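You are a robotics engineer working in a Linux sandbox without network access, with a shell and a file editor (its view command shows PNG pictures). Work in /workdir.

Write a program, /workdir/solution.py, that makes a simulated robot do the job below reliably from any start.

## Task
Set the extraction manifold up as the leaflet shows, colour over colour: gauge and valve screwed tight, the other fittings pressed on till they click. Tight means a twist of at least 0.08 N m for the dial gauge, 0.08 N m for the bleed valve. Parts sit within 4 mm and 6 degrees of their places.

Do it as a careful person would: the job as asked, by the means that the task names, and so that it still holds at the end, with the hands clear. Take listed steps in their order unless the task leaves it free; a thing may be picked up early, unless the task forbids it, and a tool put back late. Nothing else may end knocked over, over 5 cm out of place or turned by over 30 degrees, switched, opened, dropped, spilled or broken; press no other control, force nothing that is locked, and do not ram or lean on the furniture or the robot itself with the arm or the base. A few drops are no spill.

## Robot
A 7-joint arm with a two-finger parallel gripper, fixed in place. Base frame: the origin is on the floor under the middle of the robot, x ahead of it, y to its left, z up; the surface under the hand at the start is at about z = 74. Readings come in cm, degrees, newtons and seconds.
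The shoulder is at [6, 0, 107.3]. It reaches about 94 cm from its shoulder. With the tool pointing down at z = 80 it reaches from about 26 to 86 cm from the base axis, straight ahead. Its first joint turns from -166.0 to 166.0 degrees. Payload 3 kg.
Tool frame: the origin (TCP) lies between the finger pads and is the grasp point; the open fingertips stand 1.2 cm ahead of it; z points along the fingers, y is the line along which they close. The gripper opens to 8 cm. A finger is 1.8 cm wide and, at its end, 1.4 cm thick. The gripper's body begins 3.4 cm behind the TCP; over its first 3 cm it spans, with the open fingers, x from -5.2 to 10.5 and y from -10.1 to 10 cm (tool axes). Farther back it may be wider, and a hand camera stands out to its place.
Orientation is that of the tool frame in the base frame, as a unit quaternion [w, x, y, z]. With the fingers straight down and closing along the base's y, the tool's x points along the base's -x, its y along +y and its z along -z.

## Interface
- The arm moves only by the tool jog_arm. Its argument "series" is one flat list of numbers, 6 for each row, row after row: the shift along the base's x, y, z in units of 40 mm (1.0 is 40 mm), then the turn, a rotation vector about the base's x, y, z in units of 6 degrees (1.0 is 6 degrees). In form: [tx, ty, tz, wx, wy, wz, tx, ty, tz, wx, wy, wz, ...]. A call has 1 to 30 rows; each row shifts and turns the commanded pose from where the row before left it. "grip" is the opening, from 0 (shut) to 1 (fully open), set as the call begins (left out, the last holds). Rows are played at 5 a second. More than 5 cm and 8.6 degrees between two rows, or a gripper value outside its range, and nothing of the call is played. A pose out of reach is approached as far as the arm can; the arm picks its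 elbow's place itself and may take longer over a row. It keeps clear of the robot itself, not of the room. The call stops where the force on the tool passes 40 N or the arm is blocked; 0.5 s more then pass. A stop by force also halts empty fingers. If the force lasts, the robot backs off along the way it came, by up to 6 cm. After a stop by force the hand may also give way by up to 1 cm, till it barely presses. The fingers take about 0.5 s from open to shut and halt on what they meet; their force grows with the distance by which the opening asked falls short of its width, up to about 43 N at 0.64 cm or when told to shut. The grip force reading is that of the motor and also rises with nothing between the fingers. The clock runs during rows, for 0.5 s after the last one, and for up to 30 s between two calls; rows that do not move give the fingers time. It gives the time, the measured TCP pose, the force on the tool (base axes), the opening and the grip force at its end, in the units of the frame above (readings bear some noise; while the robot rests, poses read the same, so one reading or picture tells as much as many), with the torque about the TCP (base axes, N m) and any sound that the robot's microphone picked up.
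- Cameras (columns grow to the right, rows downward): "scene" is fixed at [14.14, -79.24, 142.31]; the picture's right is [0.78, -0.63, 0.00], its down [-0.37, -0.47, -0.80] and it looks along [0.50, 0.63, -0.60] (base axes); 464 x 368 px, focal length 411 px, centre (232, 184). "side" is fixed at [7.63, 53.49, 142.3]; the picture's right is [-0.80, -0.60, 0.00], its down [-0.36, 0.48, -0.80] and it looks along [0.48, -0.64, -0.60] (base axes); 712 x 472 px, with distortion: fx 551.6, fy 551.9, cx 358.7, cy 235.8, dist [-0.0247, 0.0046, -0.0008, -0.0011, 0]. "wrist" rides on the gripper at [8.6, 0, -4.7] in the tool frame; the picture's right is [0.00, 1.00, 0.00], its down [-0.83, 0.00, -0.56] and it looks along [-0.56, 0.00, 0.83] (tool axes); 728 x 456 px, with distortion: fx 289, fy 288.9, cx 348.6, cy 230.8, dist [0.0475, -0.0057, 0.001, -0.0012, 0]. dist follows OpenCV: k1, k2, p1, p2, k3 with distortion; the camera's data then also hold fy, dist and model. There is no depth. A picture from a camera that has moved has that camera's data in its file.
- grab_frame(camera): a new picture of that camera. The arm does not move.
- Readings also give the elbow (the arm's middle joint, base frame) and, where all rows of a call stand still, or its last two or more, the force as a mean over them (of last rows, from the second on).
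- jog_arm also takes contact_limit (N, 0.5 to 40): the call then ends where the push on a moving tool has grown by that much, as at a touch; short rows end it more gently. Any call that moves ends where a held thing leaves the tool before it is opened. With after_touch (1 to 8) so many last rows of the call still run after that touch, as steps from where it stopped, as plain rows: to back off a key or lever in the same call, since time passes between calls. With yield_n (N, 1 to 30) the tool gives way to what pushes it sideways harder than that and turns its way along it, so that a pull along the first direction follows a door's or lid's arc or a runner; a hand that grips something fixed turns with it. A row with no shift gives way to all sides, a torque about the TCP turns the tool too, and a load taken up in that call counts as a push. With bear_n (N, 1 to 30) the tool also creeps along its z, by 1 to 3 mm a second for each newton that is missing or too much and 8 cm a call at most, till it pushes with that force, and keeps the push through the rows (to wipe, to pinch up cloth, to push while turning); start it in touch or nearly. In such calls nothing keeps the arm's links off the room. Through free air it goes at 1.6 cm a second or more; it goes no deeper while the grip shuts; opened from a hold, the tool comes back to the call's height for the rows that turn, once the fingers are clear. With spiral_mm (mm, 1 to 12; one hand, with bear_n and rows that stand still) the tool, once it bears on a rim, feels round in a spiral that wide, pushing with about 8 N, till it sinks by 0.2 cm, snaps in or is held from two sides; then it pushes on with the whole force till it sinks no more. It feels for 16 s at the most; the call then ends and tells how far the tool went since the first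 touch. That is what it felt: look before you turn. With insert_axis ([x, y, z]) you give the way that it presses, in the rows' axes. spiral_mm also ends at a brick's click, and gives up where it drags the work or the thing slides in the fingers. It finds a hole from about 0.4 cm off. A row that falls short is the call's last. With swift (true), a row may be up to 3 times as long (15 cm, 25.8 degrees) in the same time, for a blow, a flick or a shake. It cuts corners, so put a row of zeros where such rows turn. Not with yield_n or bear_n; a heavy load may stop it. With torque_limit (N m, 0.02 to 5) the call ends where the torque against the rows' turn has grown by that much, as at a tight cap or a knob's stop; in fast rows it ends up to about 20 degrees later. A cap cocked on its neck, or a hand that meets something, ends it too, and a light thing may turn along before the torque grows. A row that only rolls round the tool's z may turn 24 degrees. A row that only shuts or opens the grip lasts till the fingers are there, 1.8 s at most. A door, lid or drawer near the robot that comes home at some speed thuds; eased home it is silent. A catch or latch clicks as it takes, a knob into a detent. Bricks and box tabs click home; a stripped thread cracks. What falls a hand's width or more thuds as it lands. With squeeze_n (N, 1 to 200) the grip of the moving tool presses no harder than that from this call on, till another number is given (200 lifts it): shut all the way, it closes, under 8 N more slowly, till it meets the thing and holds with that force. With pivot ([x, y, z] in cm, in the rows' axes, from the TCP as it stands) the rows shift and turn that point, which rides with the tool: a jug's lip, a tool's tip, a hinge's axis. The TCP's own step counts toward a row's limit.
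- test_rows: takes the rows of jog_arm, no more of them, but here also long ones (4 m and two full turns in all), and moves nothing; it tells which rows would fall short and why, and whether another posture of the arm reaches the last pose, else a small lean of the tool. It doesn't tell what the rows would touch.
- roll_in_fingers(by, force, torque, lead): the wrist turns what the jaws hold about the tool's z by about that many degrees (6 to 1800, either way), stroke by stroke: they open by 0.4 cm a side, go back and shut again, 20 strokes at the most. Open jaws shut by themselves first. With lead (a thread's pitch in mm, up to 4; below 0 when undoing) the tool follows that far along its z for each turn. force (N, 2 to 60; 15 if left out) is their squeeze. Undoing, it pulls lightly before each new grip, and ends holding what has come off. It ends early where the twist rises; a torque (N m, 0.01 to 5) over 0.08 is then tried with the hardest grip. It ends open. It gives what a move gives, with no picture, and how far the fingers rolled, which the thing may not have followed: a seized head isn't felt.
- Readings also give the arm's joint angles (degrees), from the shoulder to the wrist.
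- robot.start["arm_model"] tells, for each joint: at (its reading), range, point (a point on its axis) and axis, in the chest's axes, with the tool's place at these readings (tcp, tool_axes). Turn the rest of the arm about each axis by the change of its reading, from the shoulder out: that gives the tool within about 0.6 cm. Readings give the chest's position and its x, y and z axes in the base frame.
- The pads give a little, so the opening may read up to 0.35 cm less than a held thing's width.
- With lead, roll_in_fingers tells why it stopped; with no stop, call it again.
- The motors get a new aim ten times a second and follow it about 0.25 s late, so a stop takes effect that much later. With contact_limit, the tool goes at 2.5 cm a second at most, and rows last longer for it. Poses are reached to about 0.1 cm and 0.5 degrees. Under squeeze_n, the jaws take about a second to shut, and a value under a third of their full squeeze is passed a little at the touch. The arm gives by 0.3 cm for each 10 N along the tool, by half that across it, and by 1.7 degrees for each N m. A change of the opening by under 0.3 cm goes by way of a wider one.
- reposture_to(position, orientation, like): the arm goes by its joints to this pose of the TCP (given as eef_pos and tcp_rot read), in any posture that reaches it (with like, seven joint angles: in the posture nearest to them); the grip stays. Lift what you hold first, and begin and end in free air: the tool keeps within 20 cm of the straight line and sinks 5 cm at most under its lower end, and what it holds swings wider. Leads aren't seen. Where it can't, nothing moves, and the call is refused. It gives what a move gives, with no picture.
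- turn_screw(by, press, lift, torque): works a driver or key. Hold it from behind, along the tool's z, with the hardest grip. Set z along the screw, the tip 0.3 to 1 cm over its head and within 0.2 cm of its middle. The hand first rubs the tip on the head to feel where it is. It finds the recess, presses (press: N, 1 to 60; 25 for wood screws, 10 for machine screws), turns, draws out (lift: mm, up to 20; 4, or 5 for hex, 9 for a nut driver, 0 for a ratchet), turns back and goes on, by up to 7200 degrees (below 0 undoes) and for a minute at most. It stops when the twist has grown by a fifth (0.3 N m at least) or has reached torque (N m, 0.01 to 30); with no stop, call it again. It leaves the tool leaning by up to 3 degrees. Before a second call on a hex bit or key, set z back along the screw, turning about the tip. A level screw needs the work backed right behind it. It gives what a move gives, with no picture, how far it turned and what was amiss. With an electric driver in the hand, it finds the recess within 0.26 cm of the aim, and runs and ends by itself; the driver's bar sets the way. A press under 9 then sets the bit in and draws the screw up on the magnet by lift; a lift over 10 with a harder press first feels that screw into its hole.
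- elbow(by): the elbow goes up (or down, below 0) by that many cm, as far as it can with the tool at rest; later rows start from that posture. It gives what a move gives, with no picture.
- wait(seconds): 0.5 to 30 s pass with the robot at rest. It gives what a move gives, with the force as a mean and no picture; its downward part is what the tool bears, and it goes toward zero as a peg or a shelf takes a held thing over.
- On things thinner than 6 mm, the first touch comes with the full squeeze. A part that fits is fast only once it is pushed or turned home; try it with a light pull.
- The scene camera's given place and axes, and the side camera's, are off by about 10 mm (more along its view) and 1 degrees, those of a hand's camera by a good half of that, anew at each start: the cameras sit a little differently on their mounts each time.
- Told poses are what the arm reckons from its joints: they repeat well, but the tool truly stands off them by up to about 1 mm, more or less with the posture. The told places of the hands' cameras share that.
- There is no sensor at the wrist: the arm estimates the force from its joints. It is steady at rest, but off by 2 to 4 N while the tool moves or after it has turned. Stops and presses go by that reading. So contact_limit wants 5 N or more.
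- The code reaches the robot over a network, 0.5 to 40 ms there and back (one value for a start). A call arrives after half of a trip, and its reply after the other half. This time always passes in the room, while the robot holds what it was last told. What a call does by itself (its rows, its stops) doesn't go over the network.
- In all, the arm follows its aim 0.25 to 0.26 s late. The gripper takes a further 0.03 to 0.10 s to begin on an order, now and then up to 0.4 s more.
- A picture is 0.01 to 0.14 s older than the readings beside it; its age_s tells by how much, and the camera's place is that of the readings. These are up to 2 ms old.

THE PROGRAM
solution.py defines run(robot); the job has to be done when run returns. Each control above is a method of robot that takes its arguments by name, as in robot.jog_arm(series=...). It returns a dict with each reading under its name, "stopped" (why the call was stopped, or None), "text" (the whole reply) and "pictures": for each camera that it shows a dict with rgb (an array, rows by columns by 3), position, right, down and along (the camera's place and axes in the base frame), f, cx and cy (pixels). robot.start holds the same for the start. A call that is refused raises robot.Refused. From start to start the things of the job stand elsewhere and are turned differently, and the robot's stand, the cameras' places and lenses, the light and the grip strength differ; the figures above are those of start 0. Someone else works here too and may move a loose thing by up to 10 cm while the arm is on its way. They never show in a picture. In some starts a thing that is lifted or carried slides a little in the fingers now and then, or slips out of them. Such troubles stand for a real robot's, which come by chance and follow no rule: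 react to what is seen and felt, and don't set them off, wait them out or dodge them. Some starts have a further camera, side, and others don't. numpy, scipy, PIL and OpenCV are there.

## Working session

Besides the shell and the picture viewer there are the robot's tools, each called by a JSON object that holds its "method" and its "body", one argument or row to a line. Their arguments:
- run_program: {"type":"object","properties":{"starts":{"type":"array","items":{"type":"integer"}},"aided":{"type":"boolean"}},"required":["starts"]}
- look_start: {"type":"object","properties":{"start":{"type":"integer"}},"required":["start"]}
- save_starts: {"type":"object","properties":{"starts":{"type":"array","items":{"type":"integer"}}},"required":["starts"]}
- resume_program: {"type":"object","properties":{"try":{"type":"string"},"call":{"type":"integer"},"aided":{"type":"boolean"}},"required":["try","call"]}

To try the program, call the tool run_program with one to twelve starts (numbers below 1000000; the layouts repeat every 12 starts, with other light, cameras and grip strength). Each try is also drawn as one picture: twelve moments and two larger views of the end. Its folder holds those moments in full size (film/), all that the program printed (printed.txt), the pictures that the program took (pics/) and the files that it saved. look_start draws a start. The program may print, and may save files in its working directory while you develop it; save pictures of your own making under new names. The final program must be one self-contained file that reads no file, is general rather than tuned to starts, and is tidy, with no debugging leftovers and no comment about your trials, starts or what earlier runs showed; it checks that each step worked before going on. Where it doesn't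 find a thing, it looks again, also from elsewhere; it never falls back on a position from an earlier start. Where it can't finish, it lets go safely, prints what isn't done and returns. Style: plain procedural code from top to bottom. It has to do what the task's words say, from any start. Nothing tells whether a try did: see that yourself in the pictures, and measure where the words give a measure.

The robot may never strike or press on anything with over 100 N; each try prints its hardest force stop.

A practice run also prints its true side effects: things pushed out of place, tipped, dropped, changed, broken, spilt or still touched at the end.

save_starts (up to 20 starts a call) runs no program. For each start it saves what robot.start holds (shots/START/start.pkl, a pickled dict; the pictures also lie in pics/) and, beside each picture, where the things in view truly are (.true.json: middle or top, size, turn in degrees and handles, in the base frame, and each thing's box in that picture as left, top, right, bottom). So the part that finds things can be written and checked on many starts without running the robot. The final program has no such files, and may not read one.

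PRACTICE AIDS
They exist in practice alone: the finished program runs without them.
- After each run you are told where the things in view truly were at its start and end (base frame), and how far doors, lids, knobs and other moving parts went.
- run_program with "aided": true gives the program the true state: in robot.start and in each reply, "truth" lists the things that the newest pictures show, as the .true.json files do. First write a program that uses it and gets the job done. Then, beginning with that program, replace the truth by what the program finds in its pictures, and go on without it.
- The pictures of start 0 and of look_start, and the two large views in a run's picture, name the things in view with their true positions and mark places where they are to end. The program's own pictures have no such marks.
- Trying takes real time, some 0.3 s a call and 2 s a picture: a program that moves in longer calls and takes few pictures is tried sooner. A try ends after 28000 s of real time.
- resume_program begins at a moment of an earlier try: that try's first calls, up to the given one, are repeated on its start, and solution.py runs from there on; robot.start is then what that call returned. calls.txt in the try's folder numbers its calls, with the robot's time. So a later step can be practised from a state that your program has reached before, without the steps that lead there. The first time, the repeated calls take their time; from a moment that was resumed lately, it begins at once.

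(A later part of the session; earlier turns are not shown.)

```bash
cd /workdir && cat src/g_look.py src/g_stray.py
```

```text
# ---------------------------------------------------------------- finding things

ON_BENCH = (1, 1, 0.1, 0.15, 0.15, 4)
IN_SLOT = (0.3, 0.3, 0.05, 2, 2, 3)
BORNE_OUT, FAINT = 0.45, 0.2
OUTLOOKS = [pose((x, y, z), DOWN) for x, y, z in
            ((46, -24, 105), (62, -24, 105), (60, 12, 105), (40, 6, 104), (34, -34, 104), (48, -6, 112))]


def look():
    picture = arm.robot.grab_frame(camera="wrist")["pictures"]["wrist"]
    view = make_view(picture, arm.pose, arm.opening)
    if arm.held:
        arm.held.pose = tool_of(view) @ arm.hold
    return view


def look_from(tool, **options):
    travel(within_reach(tool), **options)
    return look()


def look_down_from(tool, **options):
    return look_from(above_all(tool), **options)


def riders(thing):
    """Everything that rests on or in the thing, directly or not."""
    direct = [other for other in world.things if other.base is thing]
    return direct + [rider for other in direct for rider in riders(other)]


def base_of(thing):
    return base_of(thing.base) if thing.base else thing


def put(thing, where):
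    """Gives the thing a new pose; what rests on it goes along."""
    shift = where if thing.pose is None else where @ inverse(thing.pose)
    for rider in riders(thing):
        rider.pose = where @ rider.slot if rider.pose is None else shift @ rider.pose
    thing.pose = where


def contents(thing):
    """The parts that stand in a tray or stand: they say more about its place than its own grey edges."""
    return riders(thing) if thing.name in ("tray", "stand") else []


def solids_of(thing):
    if thing.name == "gasket" and thing.base is None and thing is not arm.held:
        return np.array(LYING_GASKET)  # its lower edges are lost in its shadow
    if thing.astray and not thing.big:
        return bare(thing, None).solids
    rows = [thing.solids]
    for part in contents(thing):
        rows.append(part.solids + np.r_[0, part.slot[:3, 3], part.slot[2, 3], 0, 0, 0, 0])
        if part.name.endswith("cartridge"):  # it leans in its hole
            rows[-1][:, 8] = 0
    return np.vstack(rows)


def colour_share(part, view, where):
    """How much the picture shows the part's colour, if the part were at this pose."""
    _, x, y, z0, z1, radius, _, paint, _ = next(s for s in part.solids if PAINTS[int(s[7])] in COLOURS)
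    points = block((x - radius / 2, x + radius / 2), (y - radius / 2, y + radius / 2), (z0, z1), 0.3)
    return sample(likeness(view, PAINTS[int(paint)]), pixels_of(view, apply(where, points))[None]).mean()


def sort_by_colour(thing, view, where):
    """Reads from the picture which colour stands in which slot of a tray or stand at this pose."""
    for kind in ("stopcock", "tube", "cartridge"):
        parts = [part for part in contents(thing) if part.name.endswith(kind)]
        slots = [part.slot for part in parts]
        shares = [colour_share(part, view, where @ slot) for part in parts for slot in slots]
        shares = np.reshape(shares, (len(parts), len(parts))) + 0.1 * np.eye(len(parts))
        for i, j in zip(*linear_sum_assignment(-shares)):
            if i != j:
                parts[i].slot, parts[i].pose = slots[j], None if thing.pose is None else thing.pose @ slots[j]


def fitted(thing, view, where, slack=None, reaches=(10, 6, 4, 3, 2)):
    """The thing's pose near where, as the picture shows it, and how well the picture bears that out."""
    trial = make_thing(thing.name, solids_of(thing), where, thing.slack if slack is None else slack)
    groups = fit([trial], [view], others(thing, *contents(thing)), reaches)
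    return trial.pose, support_of(groups[0]) if groups else 0


def seen(thing, view, slack=None, least=BORNE_OUT):
    """Tells whether the picture shows the thing about where it is expected, and refines its pose."""
    where, support = fitted(thing, view, thing.pose, slack)
    if support > BORNE_OUT:
        put(thing, where)
    return support > least


def candidates(thing, view):
    """The places in the picture where the thing may stand, facing the robot more or less, the likeliest first."""
    camera = camera_of(view)
    ahead = camera[:2, 3] + 22 * camera[:2, 2] / max(np.linalg.norm(camera[:2, 2]), 0.3)
    area = np.maximum(ahead - 36, (24, -60)), np.minimum(ahead + 36, (100, 45))
    level = world.level if thing.base is None else thing.pose[2, 3]
    mask = uncovered(view, [fingers_in(view)] + others(base_of(thing), *riders(base_of(thing))))
    solids = solids_of(thing).copy()
    if contents(thing):
        solids[np.isin(solids[:, 7], [PAINTS.index(c) for c in COLOURS]), 7] = PAINTS.index("colour")
    marks = marks_of([make_thing(thing.name, solids, thing.lean)])
    found = search(view, marks, level, area, range(-165, -14, 3), mask)
    found = [where @ thing.lean for score, where in found if score > 0.2]
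    return [where for where in found if sample(mask, pixels_of(view, apply(where, solids[:, 1:4]))[None]).mean() > 0.75]


def spotted(thing, view):
    """Searches the whole picture for the thing. What it rests on is taken to have moved with it."""
    fits, places = [], candidates(thing, view)
    if contents(thing):  # the rows look much the same when shifted by one slot
        places += [where @ pose((shift, 0, 0)) for where in places[:1] for shift in (-4.4, 4.4)]
    for where in places:
        sort_by_colour(thing, view, where)
        fits.append(fitted(thing, view, where))
    if not contents(thing):  # edges alone may take a shadow for a side
        fits = [result for result in fits if result[1] > BORNE_OUT + 0.1][:1]
    where, support = max(fits, key=lambda result: result[1], default=(None, 0))
    if support > BORNE_OUT + 0.1:
        base = base_of(thing)
        sort_by_colour(thing, view, where)
        put(base, where if base is thing else where @ inverse(thing.pose) @ base.pose)
    return support > BORNE_OUT + 0.1


def views_round(point):
    """Pictures of the bench from one place after another, beginning near the point."""
    for outlook in sorted(OUTLOOKS, key=lambda m: np.linalg.norm(m[:2, 3] + (12, 0) - point[:2])):
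        yield look_down_from(outlook)


def search_bench(thing):
    for view in views_round(OUTLOOKS[0][:2, 3] + (12, 0) if thing.pose is None else thing.pose[:3, 3]):
        if spotted(thing, view):
            return view
    raise Trouble(f"the {thing.name} is nowhere to be seen")


def stays(thing, view):
    """Finds a big thing anew, from elsewhere if need be. Tells whether it is still where it was."""
    before = thing.pose
    if not (seen(thing, view) or spotted(thing, view)):
        search_bench(thing)
    return close(before, thing.pose, 0.8, 4)


def aimed_at(point, yaw, lean, distance):
    """The tool pose, in a thing's frame, from which the camera looks at this point."""
    camera = hand_pose((0, 0, 0), yaw, lean) @ MOUNT
    return hand_pose(np.subtract(point, camera[:3, 3] + distance * camera[:3, 2]), yaw, lean)


def calibrated(lid):
    """Finds where the camera really sits on the hand, from pictures of the lid taken from several sides."""
    rig.correction, lid.slack = np.eye(4), (2, 2, 2, 2, 2, 4)
    views = [search_bench(lid)]
    start = lid.pose = flat_pose(*lid.pose[:2, 3], world.level, yaw_of(lid.pose))
    lid.slack = (2, 2, 0.5, 0.3, 0.3, 4)
    fit([lid], views, reaches=(16, 10, 6, 3), calibrate=True)
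    for yaw, lean, distance in ((0, 0, 26), (-55, 12, 23), (0, 22, 25), (55, -5, 21), (100, -20, 21), (90, 15, 23)):
        view = look_from(start @ aimed_at((0, -1, 3.8), yaw, lean, distance))
        where, support = fitted(lid, view, lid.pose, (1, 1, 1, 1, 1, 2), (16, 10, 6, 3, 2))
        if support < BORNE_OUT:
            return False
        view.offset = inverse(camera_of(view)) @ lid.pose @ inverse(where) @ camera_of(view)
        views.append(view)
        fit([lid], views, reaches=(3, 2), calibrate=True)
    if any(np.linalg.norm(view.offset[:3, 3]) > 0.15 for view in views):
        return False
    rig.mount = MOUNT @ step_pose(np.mean([difference(MOUNT, view.mount) for view in views], 0))
    lid.slack, world.level = ON_BENCH, lid.pose[2, 3]
    return True


def survey(lid):
    """Calibrates the camera and finds everything that stands on the bench."""
    if not any(calibrated(lid) for _ in range(3)):
        raise Trouble("the camera could not be calibrated")
    for outlook in OUTLOOKS[1:4] + OUTLOOKS:
        missing = [thing for thing in world.things if thing.pose is None and thing.base is None]
        if not missing:
            return
        view = look_from(outlook)
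        for thing in missing:
            spotted(thing, view)
    missing = [thing.name for thing in world.things if thing.pose is None and thing.base is None]
    if missing:
        raise Trouble(f"not found: {', '.join(missing)}")


# ---------------------------------------------------------------- finding a part that has fallen

ASTRAY = (0.15, 0.15, 0.15, 3, 3, 3)
ALIKE = dict(brass={"yellow", "label"}, yellow={"brass", "label"}, black={"shade"})


def bare(part, where, slack=ASTRAY):
    """The part as it shows when nothing holds it: a small one with all its edges. Glass glints like steel."""
    if part.big:
        return make_thing(part.name, part.solids, where, slack)
    solids = part.solids[~np.isin(part.solids[:, 7], [PAINTS.index("shade"), PAINTS.index("vague")])]
    glass = solids[:, 7] == PAINTS.index("glass")
    solids[glass, 5:7] -= 0.02
    solids[glass, 7], solids[:, 8] = PAINTS.index("steel"), 1
    return make_thing(part.name, solids, where, slack)


def skin_of(part):
    """Points all over the part, in its own frame."""
    points = []
    for is_rod, x, y, z0, z1, hx, hy, _, _ in bare(part, None).solids:
        angles = np.radians(range(0, 360, 30))
        ring = np.c_[np.cos(angles), np.sin(angles)] if is_rod else np.array(CORNERS)
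        points += [(x + i * hx, y + j * hy, z) for i, j in ring for z in np.linspace(z0, z1, int((z1 - z0) / 0.4) + 2)]
    return np.array(points)


def marked_middle(part):
    """The middle and the size of what bears the part's mark."""
    s = part.solids[part.solids[:, 7] == PAINTS.index(part.marks[0])]
    areas = np.maximum((s[:, 5] + s[:, 6]) * (s[:, 4] - s[:, 3]), 2 * s[:, 5] * s[:, 6])
    return np.average(np.c_[s[:, 1:3], s[:, 3:5].mean(1)], 0, areas), areas.sum()


def behind(part, view, rays):
    """How far the rays go till they meet the fingers, the bench or anything but the part, and what paint that has."""
    eye = camera_of(view)[:3, 3]
    depth, paints, _ = cast([fingers_in(view)] + others(part), eye, rays)
    return np.minimum(depth, (world.level - eye[2]) / np.minimum(rays[:, 2], -1e-3)), paints


def mark_likeness(part, view, paint):
    """Black, white and steel also stand out from what lies round them, which a soft shadow or sheen does not."""
    grey = np.clip(view.image.mean(2) + 10, 1, 255)
    ratio = grey / (np.median(grey) if part.big else cv2.medianBlur(grey.astype(np.uint8), 151))
    if paint == "white" and part.big:  # some of its faces are always in the shade
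        return ramp(ratio, 1.03, 1.25)
    if paint == "steel":
        return 0.5 * likeness(view, paint) + 0.5 * (ramp(ratio, 1.05, 1.25) + ramp(ratio, 0.75, 0.6))
    return likeness(view, paint) * dict(black=ramp(ratio, 0.78, 0.48), white=ramp(ratio, 1.1, 1.4)).get(paint, 1)


def stray_marks(part, view, last):
    """Points where the picture shows the paints that mark the part, and nothing else that is known has them.
    The part's outline near its last pose counts as a mark too."""
    leaflet = [thing for thing in others() if thing.name == "leaflet"]
    marked = np.zeros(view.image.shape[:2], np.uint8)
    for paint in part.marks:
        free = uncovered(view, others(part), ALIKE.get(paint, set()) | {paint})
        free = cv2.erode(free * uncovered(view, leaflet + [fingers_in(view)]), np.ones((3, 3)))
        marked[mark_likeness(part, view, paint) * free > 0.55] = 1
    points, eye, (middle, area) = [], camera_of(view)[:3, 3], marked_middle(part)
    thin, apart = (np.ones((max(2, round(size * view.focal[0] / (eye[2] - world.level))),) * 2)
                   for size in (min(0.75, 0.25 * np.sqrt(area)), 0.9))
    marked = cv2.morphologyEx(cv2.morphologyEx(marked, cv2.MORPH_CLOSE, np.ones((3, 3))), cv2.MORPH_OPEN, thin)
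    count, labels = cv2.connectedComponents(cv2.dilate(marked, apart))
    for label in range(1, count):
        pixels = np.argwhere((labels == label) & (marked > 0))[:, ::-1]
        ray = rays_of(view, pixels.mean(0))
        depth = behind(part, view, ray)[0][0] - 0.8
        point, scale = eye + ray[0] * depth, depth / view.focal[0]
        share, extent = len(pixels) * scale ** 2 / area, np.linalg.norm(pixels.std(0)) * scale
        fitting = 0.12 < share < (9 if part.big else 4) and (5 < extent < 16 if area > 30 else extent < 2.2)
        if fitting and 5 < depth < 70 and 25 < point[0] < 97 and -60 < point[1] < 45:
            points.append(point)
    where, support = fitted(part, view, last, ASTRAY)
    if support > 0.35 and all(np.linalg.norm(point - apply(where, middle)) > 2.5 for point in points):
        points.append(apply(where, middle))
    return points


def patch_of(part, view, point):
    """The rays round the point, how far each goes, and how much its pixel looks like each paint of the part.
    A pixel says nothing for a paint that the thing behind it has too."""
    eye = camera_of(view)[:3, 3]
    size = 1 + np.linalg.norm(corners_of(bare(part, np.eye(4))) - marked_middle(part)[0], axis=2).max()
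    steps = np.linspace(-size, size, 90) * view.focal[0] / np.linalg.norm(point - eye)
    pixels = pixels_of(view, point) + np.stack(np.meshgrid(steps, steps), -1)
    rays, looks = rays_of(view, pixels), np.zeros((len(PAINTS), 90 * 90))
    depth, background = behind(part, view, rays)
    for paint in np.unique(bare(part, None).solids[:, 7]).astype(int):
        like = sample(mark_likeness(part, view, PAINTS[paint]), pixels).ravel()
        full = np.median(np.r_[like[like > 0.25], 1]) if PAINTS[paint] in COLOURS else 0.8
        looks[paint] = np.minimum(like / full - 0.5, 0.7 * (background != paint))
    return Record(eye=eye, rays=rays, depth=depth, looks=looks * (size / 45) ** 2)


def agreement(thing, patches):
    """By how much the area that the thing would cover looks like it."""
    total = 0
    for patch in patches:
        depth, paint, _ = cast([thing], patch.eye, patch.rays)
        covered = np.flatnonzero(depth < patch.depth)
        total += patch.looks[paint[covered], covered].sum()
    return total


def unrest(part, where):
    """How far the part, at this pose, would be from resting on something on both sides of its middle.
    Only an upright part can be sunk in a hole."""
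    skin = apply(where, skin_of(part))
    along = (skin - skin.mean(0))[:, :2] @ where[:2, 2]
    gaps = [clearance(skin[side * along > -0.4], part) for side in (-1, 1)]
    return max(*gaps, world.level - skin[:, 2].min(), -min(gaps) * (tilt_of(where) > 30))


def turnings(part, tilt):
    """The ways in which the part may lie at this tilt."""
    bearings = range(-90, 270, 360 if tilt % 180 == 0 else 45 if tilt == 20 else 15)
    if part.big:
        spins = range(0, 360, 10 if tilt == 0 else 15 if tilt == 20 else 30)
    elif part.name.endswith("stopcock"):
        spins = range(0, 360, 15 if tilt % 180 == 0 else 45 if tilt == 20 else 180)
    else:
        spins = [0]
    return [turn("z", bearing) @ turn("y", tilt) @ turn("z", spin) for bearing, spin in product(bearings, spins)]


def likeliest(part, views, points):
    """The pose, turned any way, that suits the pictures best with the part's mark near one of the points,
    and its support."""
    patches, middle = [patch_of(part, view, points[0]) for view in views], marked_middle(part)[0]

    def merit(where):
        return agreement(bare(part, where), patches)

    guesses, results = [], []
    for tilt in (0, 20, 45, 68) if part.big else (0, 20, 45, 68, 90, 115, 140, 180):
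        poses = (pose(point, rot) @ pose(-middle) for point, rot in product(points, turnings(part, tilt)))
        guesses += sorted(poses, key=merit)[-3 if tilt == 90 or part.big else -2:]
    motions = np.diag([1, 1, 1, 6, 6, 6]) if part.big else 0.4 * np.eye(6)[:3]
    for where in guesses:
        for size, motion in product((2, 1, 1, 0.5, 0.5) if part.big else (1, 1, 0.5), motions):
            steps = (pose(middle) @ step_pose(k * motion) @ pose(-middle) for k in (0, size, -size))
            where = max((where @ step for step in steps), key=merit)
        trial = bare(part, where, (0.3, 0.3, 0.3, 10, 10, 10))
        support = sum(map(support_of, fit([trial], views, others(part)))) / len(views)
        rating = merit(trial.pose) * (0.5 + support)
        results.append((rating if part.big else rating / (1 + (unrest(part, trial.pose) / 0.6) ** 2),
                        support, trial.pose))
    _, support, where = max(results, key=lambda result: result[0])
    return where, support


def lever_pose(part, view, spins, slides=(0,)):
    """The pose of a stopcock, turned about its axis, that suits the coloured areas of the picture best."""
    patch = patch_of(part, view, apply(part.pose, marked_middle(part)[0]))
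    patch.looks[PAINTS.index("steel")] = 0

    def merit(where):
        return agreement(bare(part, where), [patch])

    where = max((part.pose @ flat_pose(0, 0, -slide, spin) for slide in slides for spin in spins), key=merit)
    sideways = camera_of(view)[:3, 0]
    for size in 1, 1, 0.5, 0.5, 0.25:
        where = max((where @ pose((0, 0, 0.15 * k)) for k in (0, size, -size)), key=merit)
        where = max((pose(0.1 * k * sideways) @ where for k in (0, size, -size)), key=merit)
        where = max((spun(where, 8 * k) for k in (0, size, -size)), key=merit)
    return where


def viewpoints(part, point):
    """Tool poses all round from which the camera has the point in sight, each as near as there is room."""
    tools = []
    for yaw in range(-210, 120, 30):
        for distance, lean in ((38, -20),) if part.big else ((16, -10), (22, -15), (29, -20), (36, -20)):
            tool = flat_pose(*point) @ aimed_at((0, 0, 0), yaw, lean, distance)
            eye = (tool @ MOUNT)[:3, 3]
            in_sight = cast(others(part), eye, (point - eye)[None] / distance)[0][0] > distance - 0.5
            if in_sight and room_at(tool, 8, part) > 1.5:
                tools.append((distance + abs(heading(tool) - heading(arm.aim)) / 30, tool))
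                break
    return [tool for _, tool in sorted(tools, key=lambda entry: entry[0])]


def identified(part, views, marks):
    """Tells whether two pictures show the part at their marks, and notes its pose."""
    rays = [rays_of(view, pixels_of(view, mark))[0] for view, mark in zip(views, marks)]
    across = [np.eye(3) - np.outer(ray, ray) for ray in rays]
    crossing = np.linalg.solve(sum(across), sum(m @ mark for m, mark in zip(across, marks)))
    middle = np.mean(marks, 0)
    points = [crossing, middle] if 0.3 < crossing[2] - middle[2] < 8 else [middle]
    where, support = likeliest(part, views, [crossing] if part.big else points)
    if part.name == "gasket" and yaw_of(where) > 0:  # it is the same both ways round
        where = spun(where, 180)
    part.pose = where if support > 0.3 else None
    return part.pose is not None


def inspected(part, point, last):
    """Looks closely at a mark from two sides. Tells whether it is the part."""
    views, marks = [], []
    for tool in viewpoints(part, point):
        if views and abs(wrap(heading(tool) - heading(tool_of(views[0])))) < 75:
            continue
        view = look_from(tool, grip=1)
        mark = min(stray_marks(part, view, last), key=lambda mark: np.linalg.norm(mark - point), default=None)
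        if mark is not None and np.linalg.norm(mark - point) < (15 if part.big else 4):
            views.append(view)
            marks.append(mark)
        if len(views) != 1:
            break
    return len(views) == 2 and identified(part, views, marks)


def find_stray(part):
    """Searches round the place where a part was last, and then all over the bench."""
    base, last, astray, tried = part.base, part.pose, part.astray, []
    near = np.r_[last[:2, 3], world.level] if part.near is None else part.near
    part.base, part.pose, part.astray, part.near = None, None, True, None
    aims = (flat_pose(*near) @ aimed_at((0, 0, 0), yaw, -20, 34) for yaw in (-90, 0, -180))
    try:
        for view in chain((look_down_from(tool, grip=1) for tool in aims), views_round(near)):
            for point in sorted(stray_marks(part, view, last), key=lambda mark: np.linalg.norm(mark - near))[:3]:
                if sum(np.linalg.norm(point - other) < 2.5 for other in tried) < 2:
                    tried.append(point)
                    if inspected(part, point, last):
                        return
    finally:
        if part.pose is None:
            part.base, part.pose, part.astray = base, last, astray
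    raise Trouble(f"the {part.name} is nowhere to be seen")
```

```bash
cd /workdir && sed -n 1,330p src/h_job.py
```

```text
# ---------------------------------------------------------------- the steps of the leaflet

def add(name, solids, marks=(), base=None, slot=(0, 0, 0)):
    """marks: the paints by which a part is found if it goes astray; base, slot: where it stands at first."""
    thing = make_thing(name, solids, None, IN_SLOT if base else ON_BENCH)
    thing.marks, thing.base, thing.slot = marks, base, pose(slot)
    world.things.append(thing)
    return thing


def holds_at(point, width, yaws, leans=(0, 7, 14, 21), firm=True):
    """Grasps on an upright part that is so thick between the fingers, the plainest first.
    A grasp that is not firm serves only to take the part out of a tight spot."""
    return [Record(pose=hand_pose(point, yaw, lean), width=width, firm=firm) for lean in leans for yaw in yaws]


def make_step(part, way, holder, seat, depth, grasps, play, neck=None, ends=None, squeeze=200):
    """seat: the part's place in its holder's frame; depth: how far it goes in on the way there.
    play: by how much the fingers open wider than the part, to take it and to let it go.
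    neck: how far from its tip a small part is taken when it lies.
    ends, for a round part: the ways that the hand may be turned on the holder."""
    return Record(part=part, way=way, holder=holder, seat=pose(seat), depth=depth, grasps=grasps, play=play,
                  neck=neck, ends=ends, squeeze=squeeze, point=grasps[0].pose[:3, 3], big=part.big,
                  lever=part.name.endswith("stopcock"), home=None, misses=[], stuck=False)


def leaflet_steps():
    """Lists the things on the bench, and what is to be done with them in the leaflet's order."""
    lid, rack, gasket = add("lid", LID, ["green"]), add("rack", RACK, ["green"]), add("gasket", GASKET, ["black"])
    tank, tray, stand, leaflet = add("tank", TANK), add("tray", TRAY), add("stand", STAND), add("leaflet", LEAFLET)
    leaflet.lean = pose(rot=turn("x", -LEAFLET_LEAN))
    leaflet.slack = slack_about(leaflet.lean, (1, 1, 0.2, 1, 0.2, 4))
    any_way, outward, across, along = (0, 90, -90, 45, -45), (0, 20, -20, 40, -40), (90, -90), (0, 180)

    grasps = holds_at((0, 1.35, 8.7), 0.99, across, (0,))
    for width, yaws in (4.35, along), (0.99, across):
        grasps += holds_at((0, 1.35, 8.7), width, yaws, (0, -15, -30, -45, 25), False)
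    steps = [make_step(rack, lower, tank, (0, 0, 1.0), 10.4, grasps, (2.4, 1.4))]
    for colour, x in zip(("red", "green", "blue", "yellow"), (-6.6, -2.2, 2.2, 6.6)):
        part = add(f"{colour} tube", tube(colour), [colour], stand, (x, 2.4, 0.6))
        steps.append(make_step(part, drop_in, rack, (ROW_X[colour], ROW_Y, 0.35), 4.3,
                               holds_at((0, 0, 8.2), 1.56, outward), (1.25, 0.35), 7.9, (0,), squeeze=20))
    grasps = [grasp for x in (2.5, 1.0, -0.5) for grasp in holds_at((x, -5.0, 1.8), 1.21, across, (0,))]
    for x, y, yaws in (0, 5, across), (0, -5, across), (10.25, 0, along), (-10.25, 0, along):
        grasps += holds_at((x, y, 1.8), 1.21, yaws, (0, -25), False)
    steps.append(make_step(gasket, hook_over, tank, (0, 0, 10.8), 0.6, grasps, (2.2, 1.2)))
    grasps = holds_at((-0.15, 0.98, 5.35), 0.99, across, (0,))
    grasps += holds_at((-1.1, 1.0, 5.35), 3.15, along, (0, -15, -30, 15), False)
    steps.append(make_step(lid, hook_in, gasket, (0, 0, -1.6), 2.65, grasps, (0.7, 0.6)))
    gauge = add("gauge", GAUGE, ["black", "white"], tray, (-7.8, 2.7, 1.2))
    steps.append(make_step(gauge, screw, lid, (-7.2, 2.8, 3.8), 0.8, holds_at((0, 0, 3.1), 4.05, any_way, (0,)),
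                           (1.45, 1.45), 2.9, outward, squeeze=30))
    valve = add("valve", VALVE, ["brass"], tray, (0, 2.7, 1.2))
    steps.append(make_step(valve, screw, lid, (3.4, 2.8, 3.8), 0.8, holds_at((0, 0, 3.5), 2.31, any_way, (0,)),
                           (1.3, 1.3), 2.9, outward, squeeze=30))
    nipple = add("nipple", NIPPLE, ["brass"], tray, (4.4, 2.7, 1.2))
    nipple.slack = (0.04, 0.04, 0.03, 0.3, 0.3, 1)
    steps.append(make_step(nipple, press, lid, (8.4, 2.8, 3.9), 0.7, holds_at((0, 0, 2.9), 1.34, any_way),
                           (1.45, 0.85), 2.6, any_way))
    for name, y, x in (("left stopper", -2.7, -8.0), ("right stopper", 2.7, 8.0)):
        steps.append(make_step(add(name, STOPPER, ["black"], tray, (8.8, y, 1.3)), press, lid, (x, ROW_Y, 3.9), 0.7,
                               holds_at((0, 0, 2.15), 1.12, any_way), (1.7, 0.8), 2.05, any_way))
    for colour, x in zip(COLOURS, (-8.8, -4.4, 0, 4.4)):
        part = add(f"{colour} stopcock", stopcock(colour), [colour], tray, (x, -2.7, 1.3))
        part.slack = (0.3, 0.3, 0.05, 1, 1, 1)
        grasps = holds_at((0, -0.42, 3.0), 2.25, across) + holds_at((0, -0.42, 3.3), 2.25, across, (0,))
        grasps += holds_at((0, 0, 3.6), 1.13, along, (0, 7))
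        steps.append(make_step(part, press, lid, (ROW_X[colour], ROW_Y, 3.9), 0.7, grasps, (1.25, 0.43), 2.9))
    for colour, x in zip(COLOURS, (-6.6, -2.2, 2.2, 6.6)):
        part = add(f"{colour} cartridge", cartridge(colour), [colour], stand, (x, -2.4, 0.6))
        steps.append(make_step(part, press, lid, (ROW_X[colour], ROW_Y, 7.2), 0.7, holds_at((0, 0, 5.6), 1.45, outward),
                               (1.85, 1.55), 5.2, across))
    return steps


# ---------------------------------------------------------------- choosing a grasp

ALL_ROUND = sorted(range(-165, 181, 15), key=abs)
LEANS = (-40, -35, -25, -15, 0, 15, 22)


def upright(thing, point):
    """The thing's pose, set upright about one of its points."""
    return flat_pose(*apply(thing.pose, point), yaw_of(thing.pose)) @ pose(np.negative(point))


def stands(step):
    return step.big or tilt_of(step.part.pose) < 30


def rest_of(step):
    """The part's pose where it rests. A slight tilt is the picture's own error."""
    slight = tilt_of(step.part.pose) < (4 if step.part.astray else 8)
    return upright(step.part, step.point) if slight else step.part.pose


def seat_of(step, spin=0):
    return spun(upright(step.holder, step.seat[:3, 3]) @ step.seat, spin)


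def slant(grasp):
    """The angle between the fingers and the part's axis."""
    return 180 - tilt_of(grasp)


def slanted(grasp):
    return slant(grasp) > 27


def askew(step, grasp):
    """Tells whether the part must be taken anew before it is made fast: a screw is turned about the fingers'
    axis, and a lever points the right way only if the fingers have squared it."""
    if step.lever:
        return slanted(grasp) or min(abs(grasp[:2, 1])) > 0.1
    return step.way is screw and slant(grasp) > 3


def shortfall(step, grasp):
    """How far above its seat a tube is let go: the hand has no room to go deeper."""
    return 0 if step.way is not drop_in else 2.2 if slanted(grasp) else 0.45


def best_spin(step, grasp, width):
    """The turn of the part in its seat that leaves the hand enough room, or else the most, and that room."""
    yaw = np.degrees(np.arctan2(-grasp[1, 1], -grasp[0, 1]))
    ends = ALL_ROUND if slanted(grasp) and not step.big else step.ends
    spins = [end - yaw for end in ends] if ends else [0]
    tools = [raised(seat_of(step, spin) @ grasp, shortfall(step, grasp)) for spin in spins]
    rooms = [min(0.3, room_at(tool, width + step.play[1], step.part)) for tool in tools]
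    best = int(np.argmax(rooms - 0.1 * np.linspace(0, 1, len(rooms))))
    return spins[best], rooms[best]


def reaching_down(step, point, yaw, lean):
    """A tool pose at a point of a fallen part, whose fingers close level: across the part at yaw 0."""
    along = step.part.pose[:3, 0 if tilt_of(step.part.pose) > 160 else 2]
    rot = turn("z", np.degrees(np.arctan2(along[1], along[0])) + yaw) @ turn("y", -lean) @ DOWN
    return pose(apply(step.part.pose, point), rot)


def level_grasp(step, tool, width, firm):
    """The grasp at this tool pose, raised till the fingertips are clear of what the part lies on."""
    tips = apply(tool, finger_points(width + step.play[0]))
    spare = max(tool[2, 3], apply(step.part.pose, (0, 0, step.neck / 2))[2]) - 0.3 - tips[:, 2].min()
    lift = 0
    for _ in range(3):
        lift = min(spare, lift + max(0, 0.11 - clearance(tips + (0, 0, lift), step.part)))
    return Record(pose=inverse(step.part.pose) @ raised(tool, lift), width=width, firm=firm)


def neck_grasps(step):
    """Grasps across a fallen part's neck. Those that point most nearly along the part come first."""
    yaws = range(0, 360, 30 if tilt_of(step.part.pose) > 160 and not step.lever else 180)
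    tools = [reaching_down(step, (*step.point[:2], step.neck), yaw, lean) for yaw in yaws for lean in LEANS]
    return sorted((level_grasp(step, tool, step.grasps[0].width, True) for tool in tools),
                  key=lambda grasp: slant(grasp.pose))


def makeshift_grasps(step):
    """Grasps anywhere on a fallen part and at any angle, good enough to lift it out of a tight spot."""
    skin, grasps = skin_of(step.part), []
    for yaw, lean, share, aside in product(sorted(range(0, 360, 20), key=lambda yaw: -abs(np.cos(np.radians(yaw)))),
                                           (0, -30, 20), (0.6, 0.95, 0.3), (0, 0.55, -0.55)):
        tool = reaching_down(step, (0, 0, share * skin[:, 2].max()), yaw, lean) @ pose((aside, 0, 0))
        points = apply(inverse(tool) @ step.part.pose, skin)
        between = points[(abs(points[:, 0]) < 1.0) & (points[:, 2] < 1.2), 1]
        if len(between) and 0.9 < np.ptp(between) < 8 - step.play[0]:
            tool = tool @ pose((0, (between.min() + between.max()) / 2, 0))
            grasps.append(level_grasp(step, tool, np.ptp(between), False))
    return grasps


def merit_of(step, grasp):
    """The room that the grasp leaves where the part rests. A grasp that has missed before counts less."""
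    tool = rest_of(step) @ grasp.pose
    room = room_at(tool, grasp.width + step.play[0], step.part)
    misses = sum(close(tool, miss, 0.6, 4) for miss in step.misses)
    return (min(0.3, room) if stands(step) else 3 * min(0.08, room)) - 0.5 * misses


def merit_at_end(step, grasp):
    """The room that the grasp leaves where it takes the part. A grasp that calls for a second one counts less."""
    if not grasp.firm:
        room = room_at(step.home @ grasp.pose, grasp.width + step.play[1], step.part)
        return min(0.3, room) - (5 if close(step.home, step.part.pose, 1, 5) else 0.5)
    return max(-0.5, best_spin(step, grasp.pose, grasp.width)[1] if slant(grasp.pose) < 78 else -1)


def best_grasp(step):
    """The plainest grasp that leaves enough room at both ends of the way, or else the one that leaves most."""
    best, most, roomiest = None, -np.inf, -np.inf
    for rank, grasp in enumerate(step.grasps if stands(step) else neck_grasps(step)):
        merit = merit_of(step, grasp)
        if merit - 0.015 * rank + 0.3 > most:
            total = merit - 0.015 * rank + merit_at_end(step, grasp)
            if total > most:
                best, most, roomiest = grasp, total, merit
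    if stands(step) or roomiest > 0:
        return best
    return max([best] + makeshift_grasps(step), key=lambda grasp: merit_of(step, grasp))


# ---------------------------------------------------------------- picking a part up

HOVER = 4.5


def still_there(step, view, close_up):
    """Finds the part anew. Tells whether it is still where it was. Only a close picture shows that a part is
    missing from its slot: from afar, steel is faint against the tray."""
    part, before = step.part, step.part.pose
    if step.big and not part.astray:
        return stays(part, view)
    if part.base:
        sort_by_colour(part.base, view, part.base.pose)
        if not seen(part.base, view):
            spotted(part.base, view)
    if seen(part, view, None if part.base else ASTRAY, FAINT if part.base else 0.3):
        if step.lever and stands(step):
            twist = difference(part.pose, lever_pose(part, view, ALL_ROUND))[5]
            part.pose = spun(part.pose, twist * (abs(twist) > 8))
    elif part.base and not stays(part.base, view):
        return False
    elif close_up:
        find_stray(part)
        return False
    return close(before, part.pose, 0.8, 8)


def short_of(step, grasp, distance):
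    """The tool pose so far short of the grasp: along the part's axis, or above it if it lies."""
    rest = rest_of(step)
    return pose(distance * rest[:3, 2] if stands(step) else (0, 0, distance)) @ rest @ grasp.pose


def hover_over(step):
    """Brings the open fingers just above the part, and returns the grasp to take it with."""
    part = step.part
    for _ in range(5):
        grasp = best_grasp(step)
        grip = (grasp.width + step.play[0]) / 8
        if ((part.astray or still_there(step, look_down_from(rest_of(step) @ grasp.pose, grip=grip), False))
                and still_there(step, look_from(short_of(step, grasp, HOVER), grip=grip), True)):
            return grasp if stands(step) else best_grasp(step)
    raise Trouble(f"the {part.name} does not stay in one place")


def pick(step, grasp):
    part, target, clear = step.part, rest_of(step) @ grasp.pose, short_of(step, grasp, 3)
    step.misses.append(target)
    travel(short_of(step, grasp, HOVER - 1))
    touched = move(target, pace=1, contact_limit=10)
    if touched and arm.pose[2, 3] > target[2, 3] + 0.2 or not close(arm.pose, target, 0.35, 2):
        raise Trouble(f"the fingers did not get round the {part.name}")
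    if arm.pose[2, 3] > target[2, 3] + 0.12:  # a finger rests on something, and would drop as it shuts
        move(raised(arm.pose, 0.03))
    lag = step_pose(difference(target, arm.pose) * (1, 0, 1, 0, 1, 0))
    set_fingers(0, step.squeeze)
    width = arm.opening
    if not (grasp.width - 0.25 if grasp.firm else 0.5) < width < grasp.width + 0.25:
        set_fingers(grasp.width + step.play[0])
        if not step.big and width < 0.5:
            find_stray(part)
        raise Trouble(f"the fingers closed to {width} cm, which is not the {part.name}")
    step.misses.pop()
    arm.held, arm.width, arm.hold, arm.source = part, width, inverse(grasp.pose @ lag), (part.base, part.pose)
    arm.firm, part.base, part.astray = grasp.firm, None, part.astray and slanted(grasp.pose)
    if "snap" in arm.told:
        raise Trouble(f"the {part.name} clicked home as the fingers took it")
    move(clear, pace=1.5)
    check_hold(step, look())


def check_hold(step, view):
    """Measures how the part sits in the fingers: it may have slid, swivelled or twisted between them.
    On a small part, slight changes are the picture's own error."""
    part, tool = arm.held, tool_of(view)
    if step.lever and not slanted(inverse(arm.hold)):
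        guesses = part.pose, lever_pose(part, view, ALL_ROUND[:7], (0, 0.4, 0.8, 1.2))
        slack = slack_about(pose((0, 0.42, -2.2)), (0.06, 0.1, 0.3, 3, 1, 20))  # it can rock on the end of its plug
        fits = [fitted(part, view, guess, slack) for guess in guesses]
        turned = fits[int(fits[1][1] > fits[0][1] + 0.1)][0]
        if abs(difference(part.pose, turned)[5]) > 4.7:
            part.pose, arm.hold, arm.width = turned, inverse(tool) @ turned, arm.opening
    square = pose(rot=turn("y", np.degrees(np.arctan2(-arm.hold[0, 2], -arm.hold[2, 2]))))
    hold = inverse(square) @ arm.hold
    slack = slack_about(hold, (0.3, 0.05, 0.2, 0.5, 4, 3) if step.big else (0.06, 0.1, 0.4, 0.05, 2, 1))
    where, support = fitted(part, view, part.pose, slack)
    if support < 0.55:
        for slide in 0.5, 1.0, -0.5:
            other, better = fitted(part, view, part.pose @ pose((0, 0, -slide)), slack)
            if better > max(support + 0.2, 0.6):
                where, support = other, better
    if support > BORNE_OUT:
        change = difference(np.eye(4), inverse(tool @ square) @ where @ inverse(hold))
        if not step.big:
            change[abs(change) < (0.2, np.inf, 0.17, np.inf, 3, np.inf)] = 0
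        arm.hold = square @ step_pose(change) @ hold
        part.pose = tool @ arm.hold


# ---------------------------------------------------------------- bringing it to its place

def landmark_of(step):
    """What shows best where the seat is. The tank is of glass, but the rack fits closely in it."""
    return next((rider for rider in riders(step.holder) if rider.name == "rack"), step.holder)


def bring(step):
    """Holds the part just above its seat, and returns the seat as a close picture shows it.
    A big part hides its seat, which was looked at before it was picked up."""
    arrived = np.linalg.norm(arm.held.pose[:2, 3] - seat_of(step)[:2, 3]) < 1
    if not arrived:
        move(raised(arm.aim, 5), pace=2.5)
    for _ in range(4):
        aslant, spin = slanted(inverse(arm.hold)), best_spin(step, inverse(arm.hold), arm.width)[0]
        above = aloft(seat_of(step) @ hand_pose(step.point) if aslant else seat_of(step, spin) @ inverse(arm.hold))
        if not (arrived or step.big or stays(landmark_of(step), look_from(above))):
            continue
        view = look_from(raised(seat_of(step, spin) @ inverse(arm.hold), step.depth + 1.2))
        check_hold(step, view)
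        if step.big or aslant or stays(landmark_of(step), view):
            return seat_of(step, spin)
        arrived = False
    raise Trouble(f"the {step.holder.name} does not stay in one place")


def sink(step, seat, force, beyond):
    """Lowers the part toward its seat till it meets something. Returns how far above the seat it is then."""
    target = seat @ inverse(arm.hold)
```

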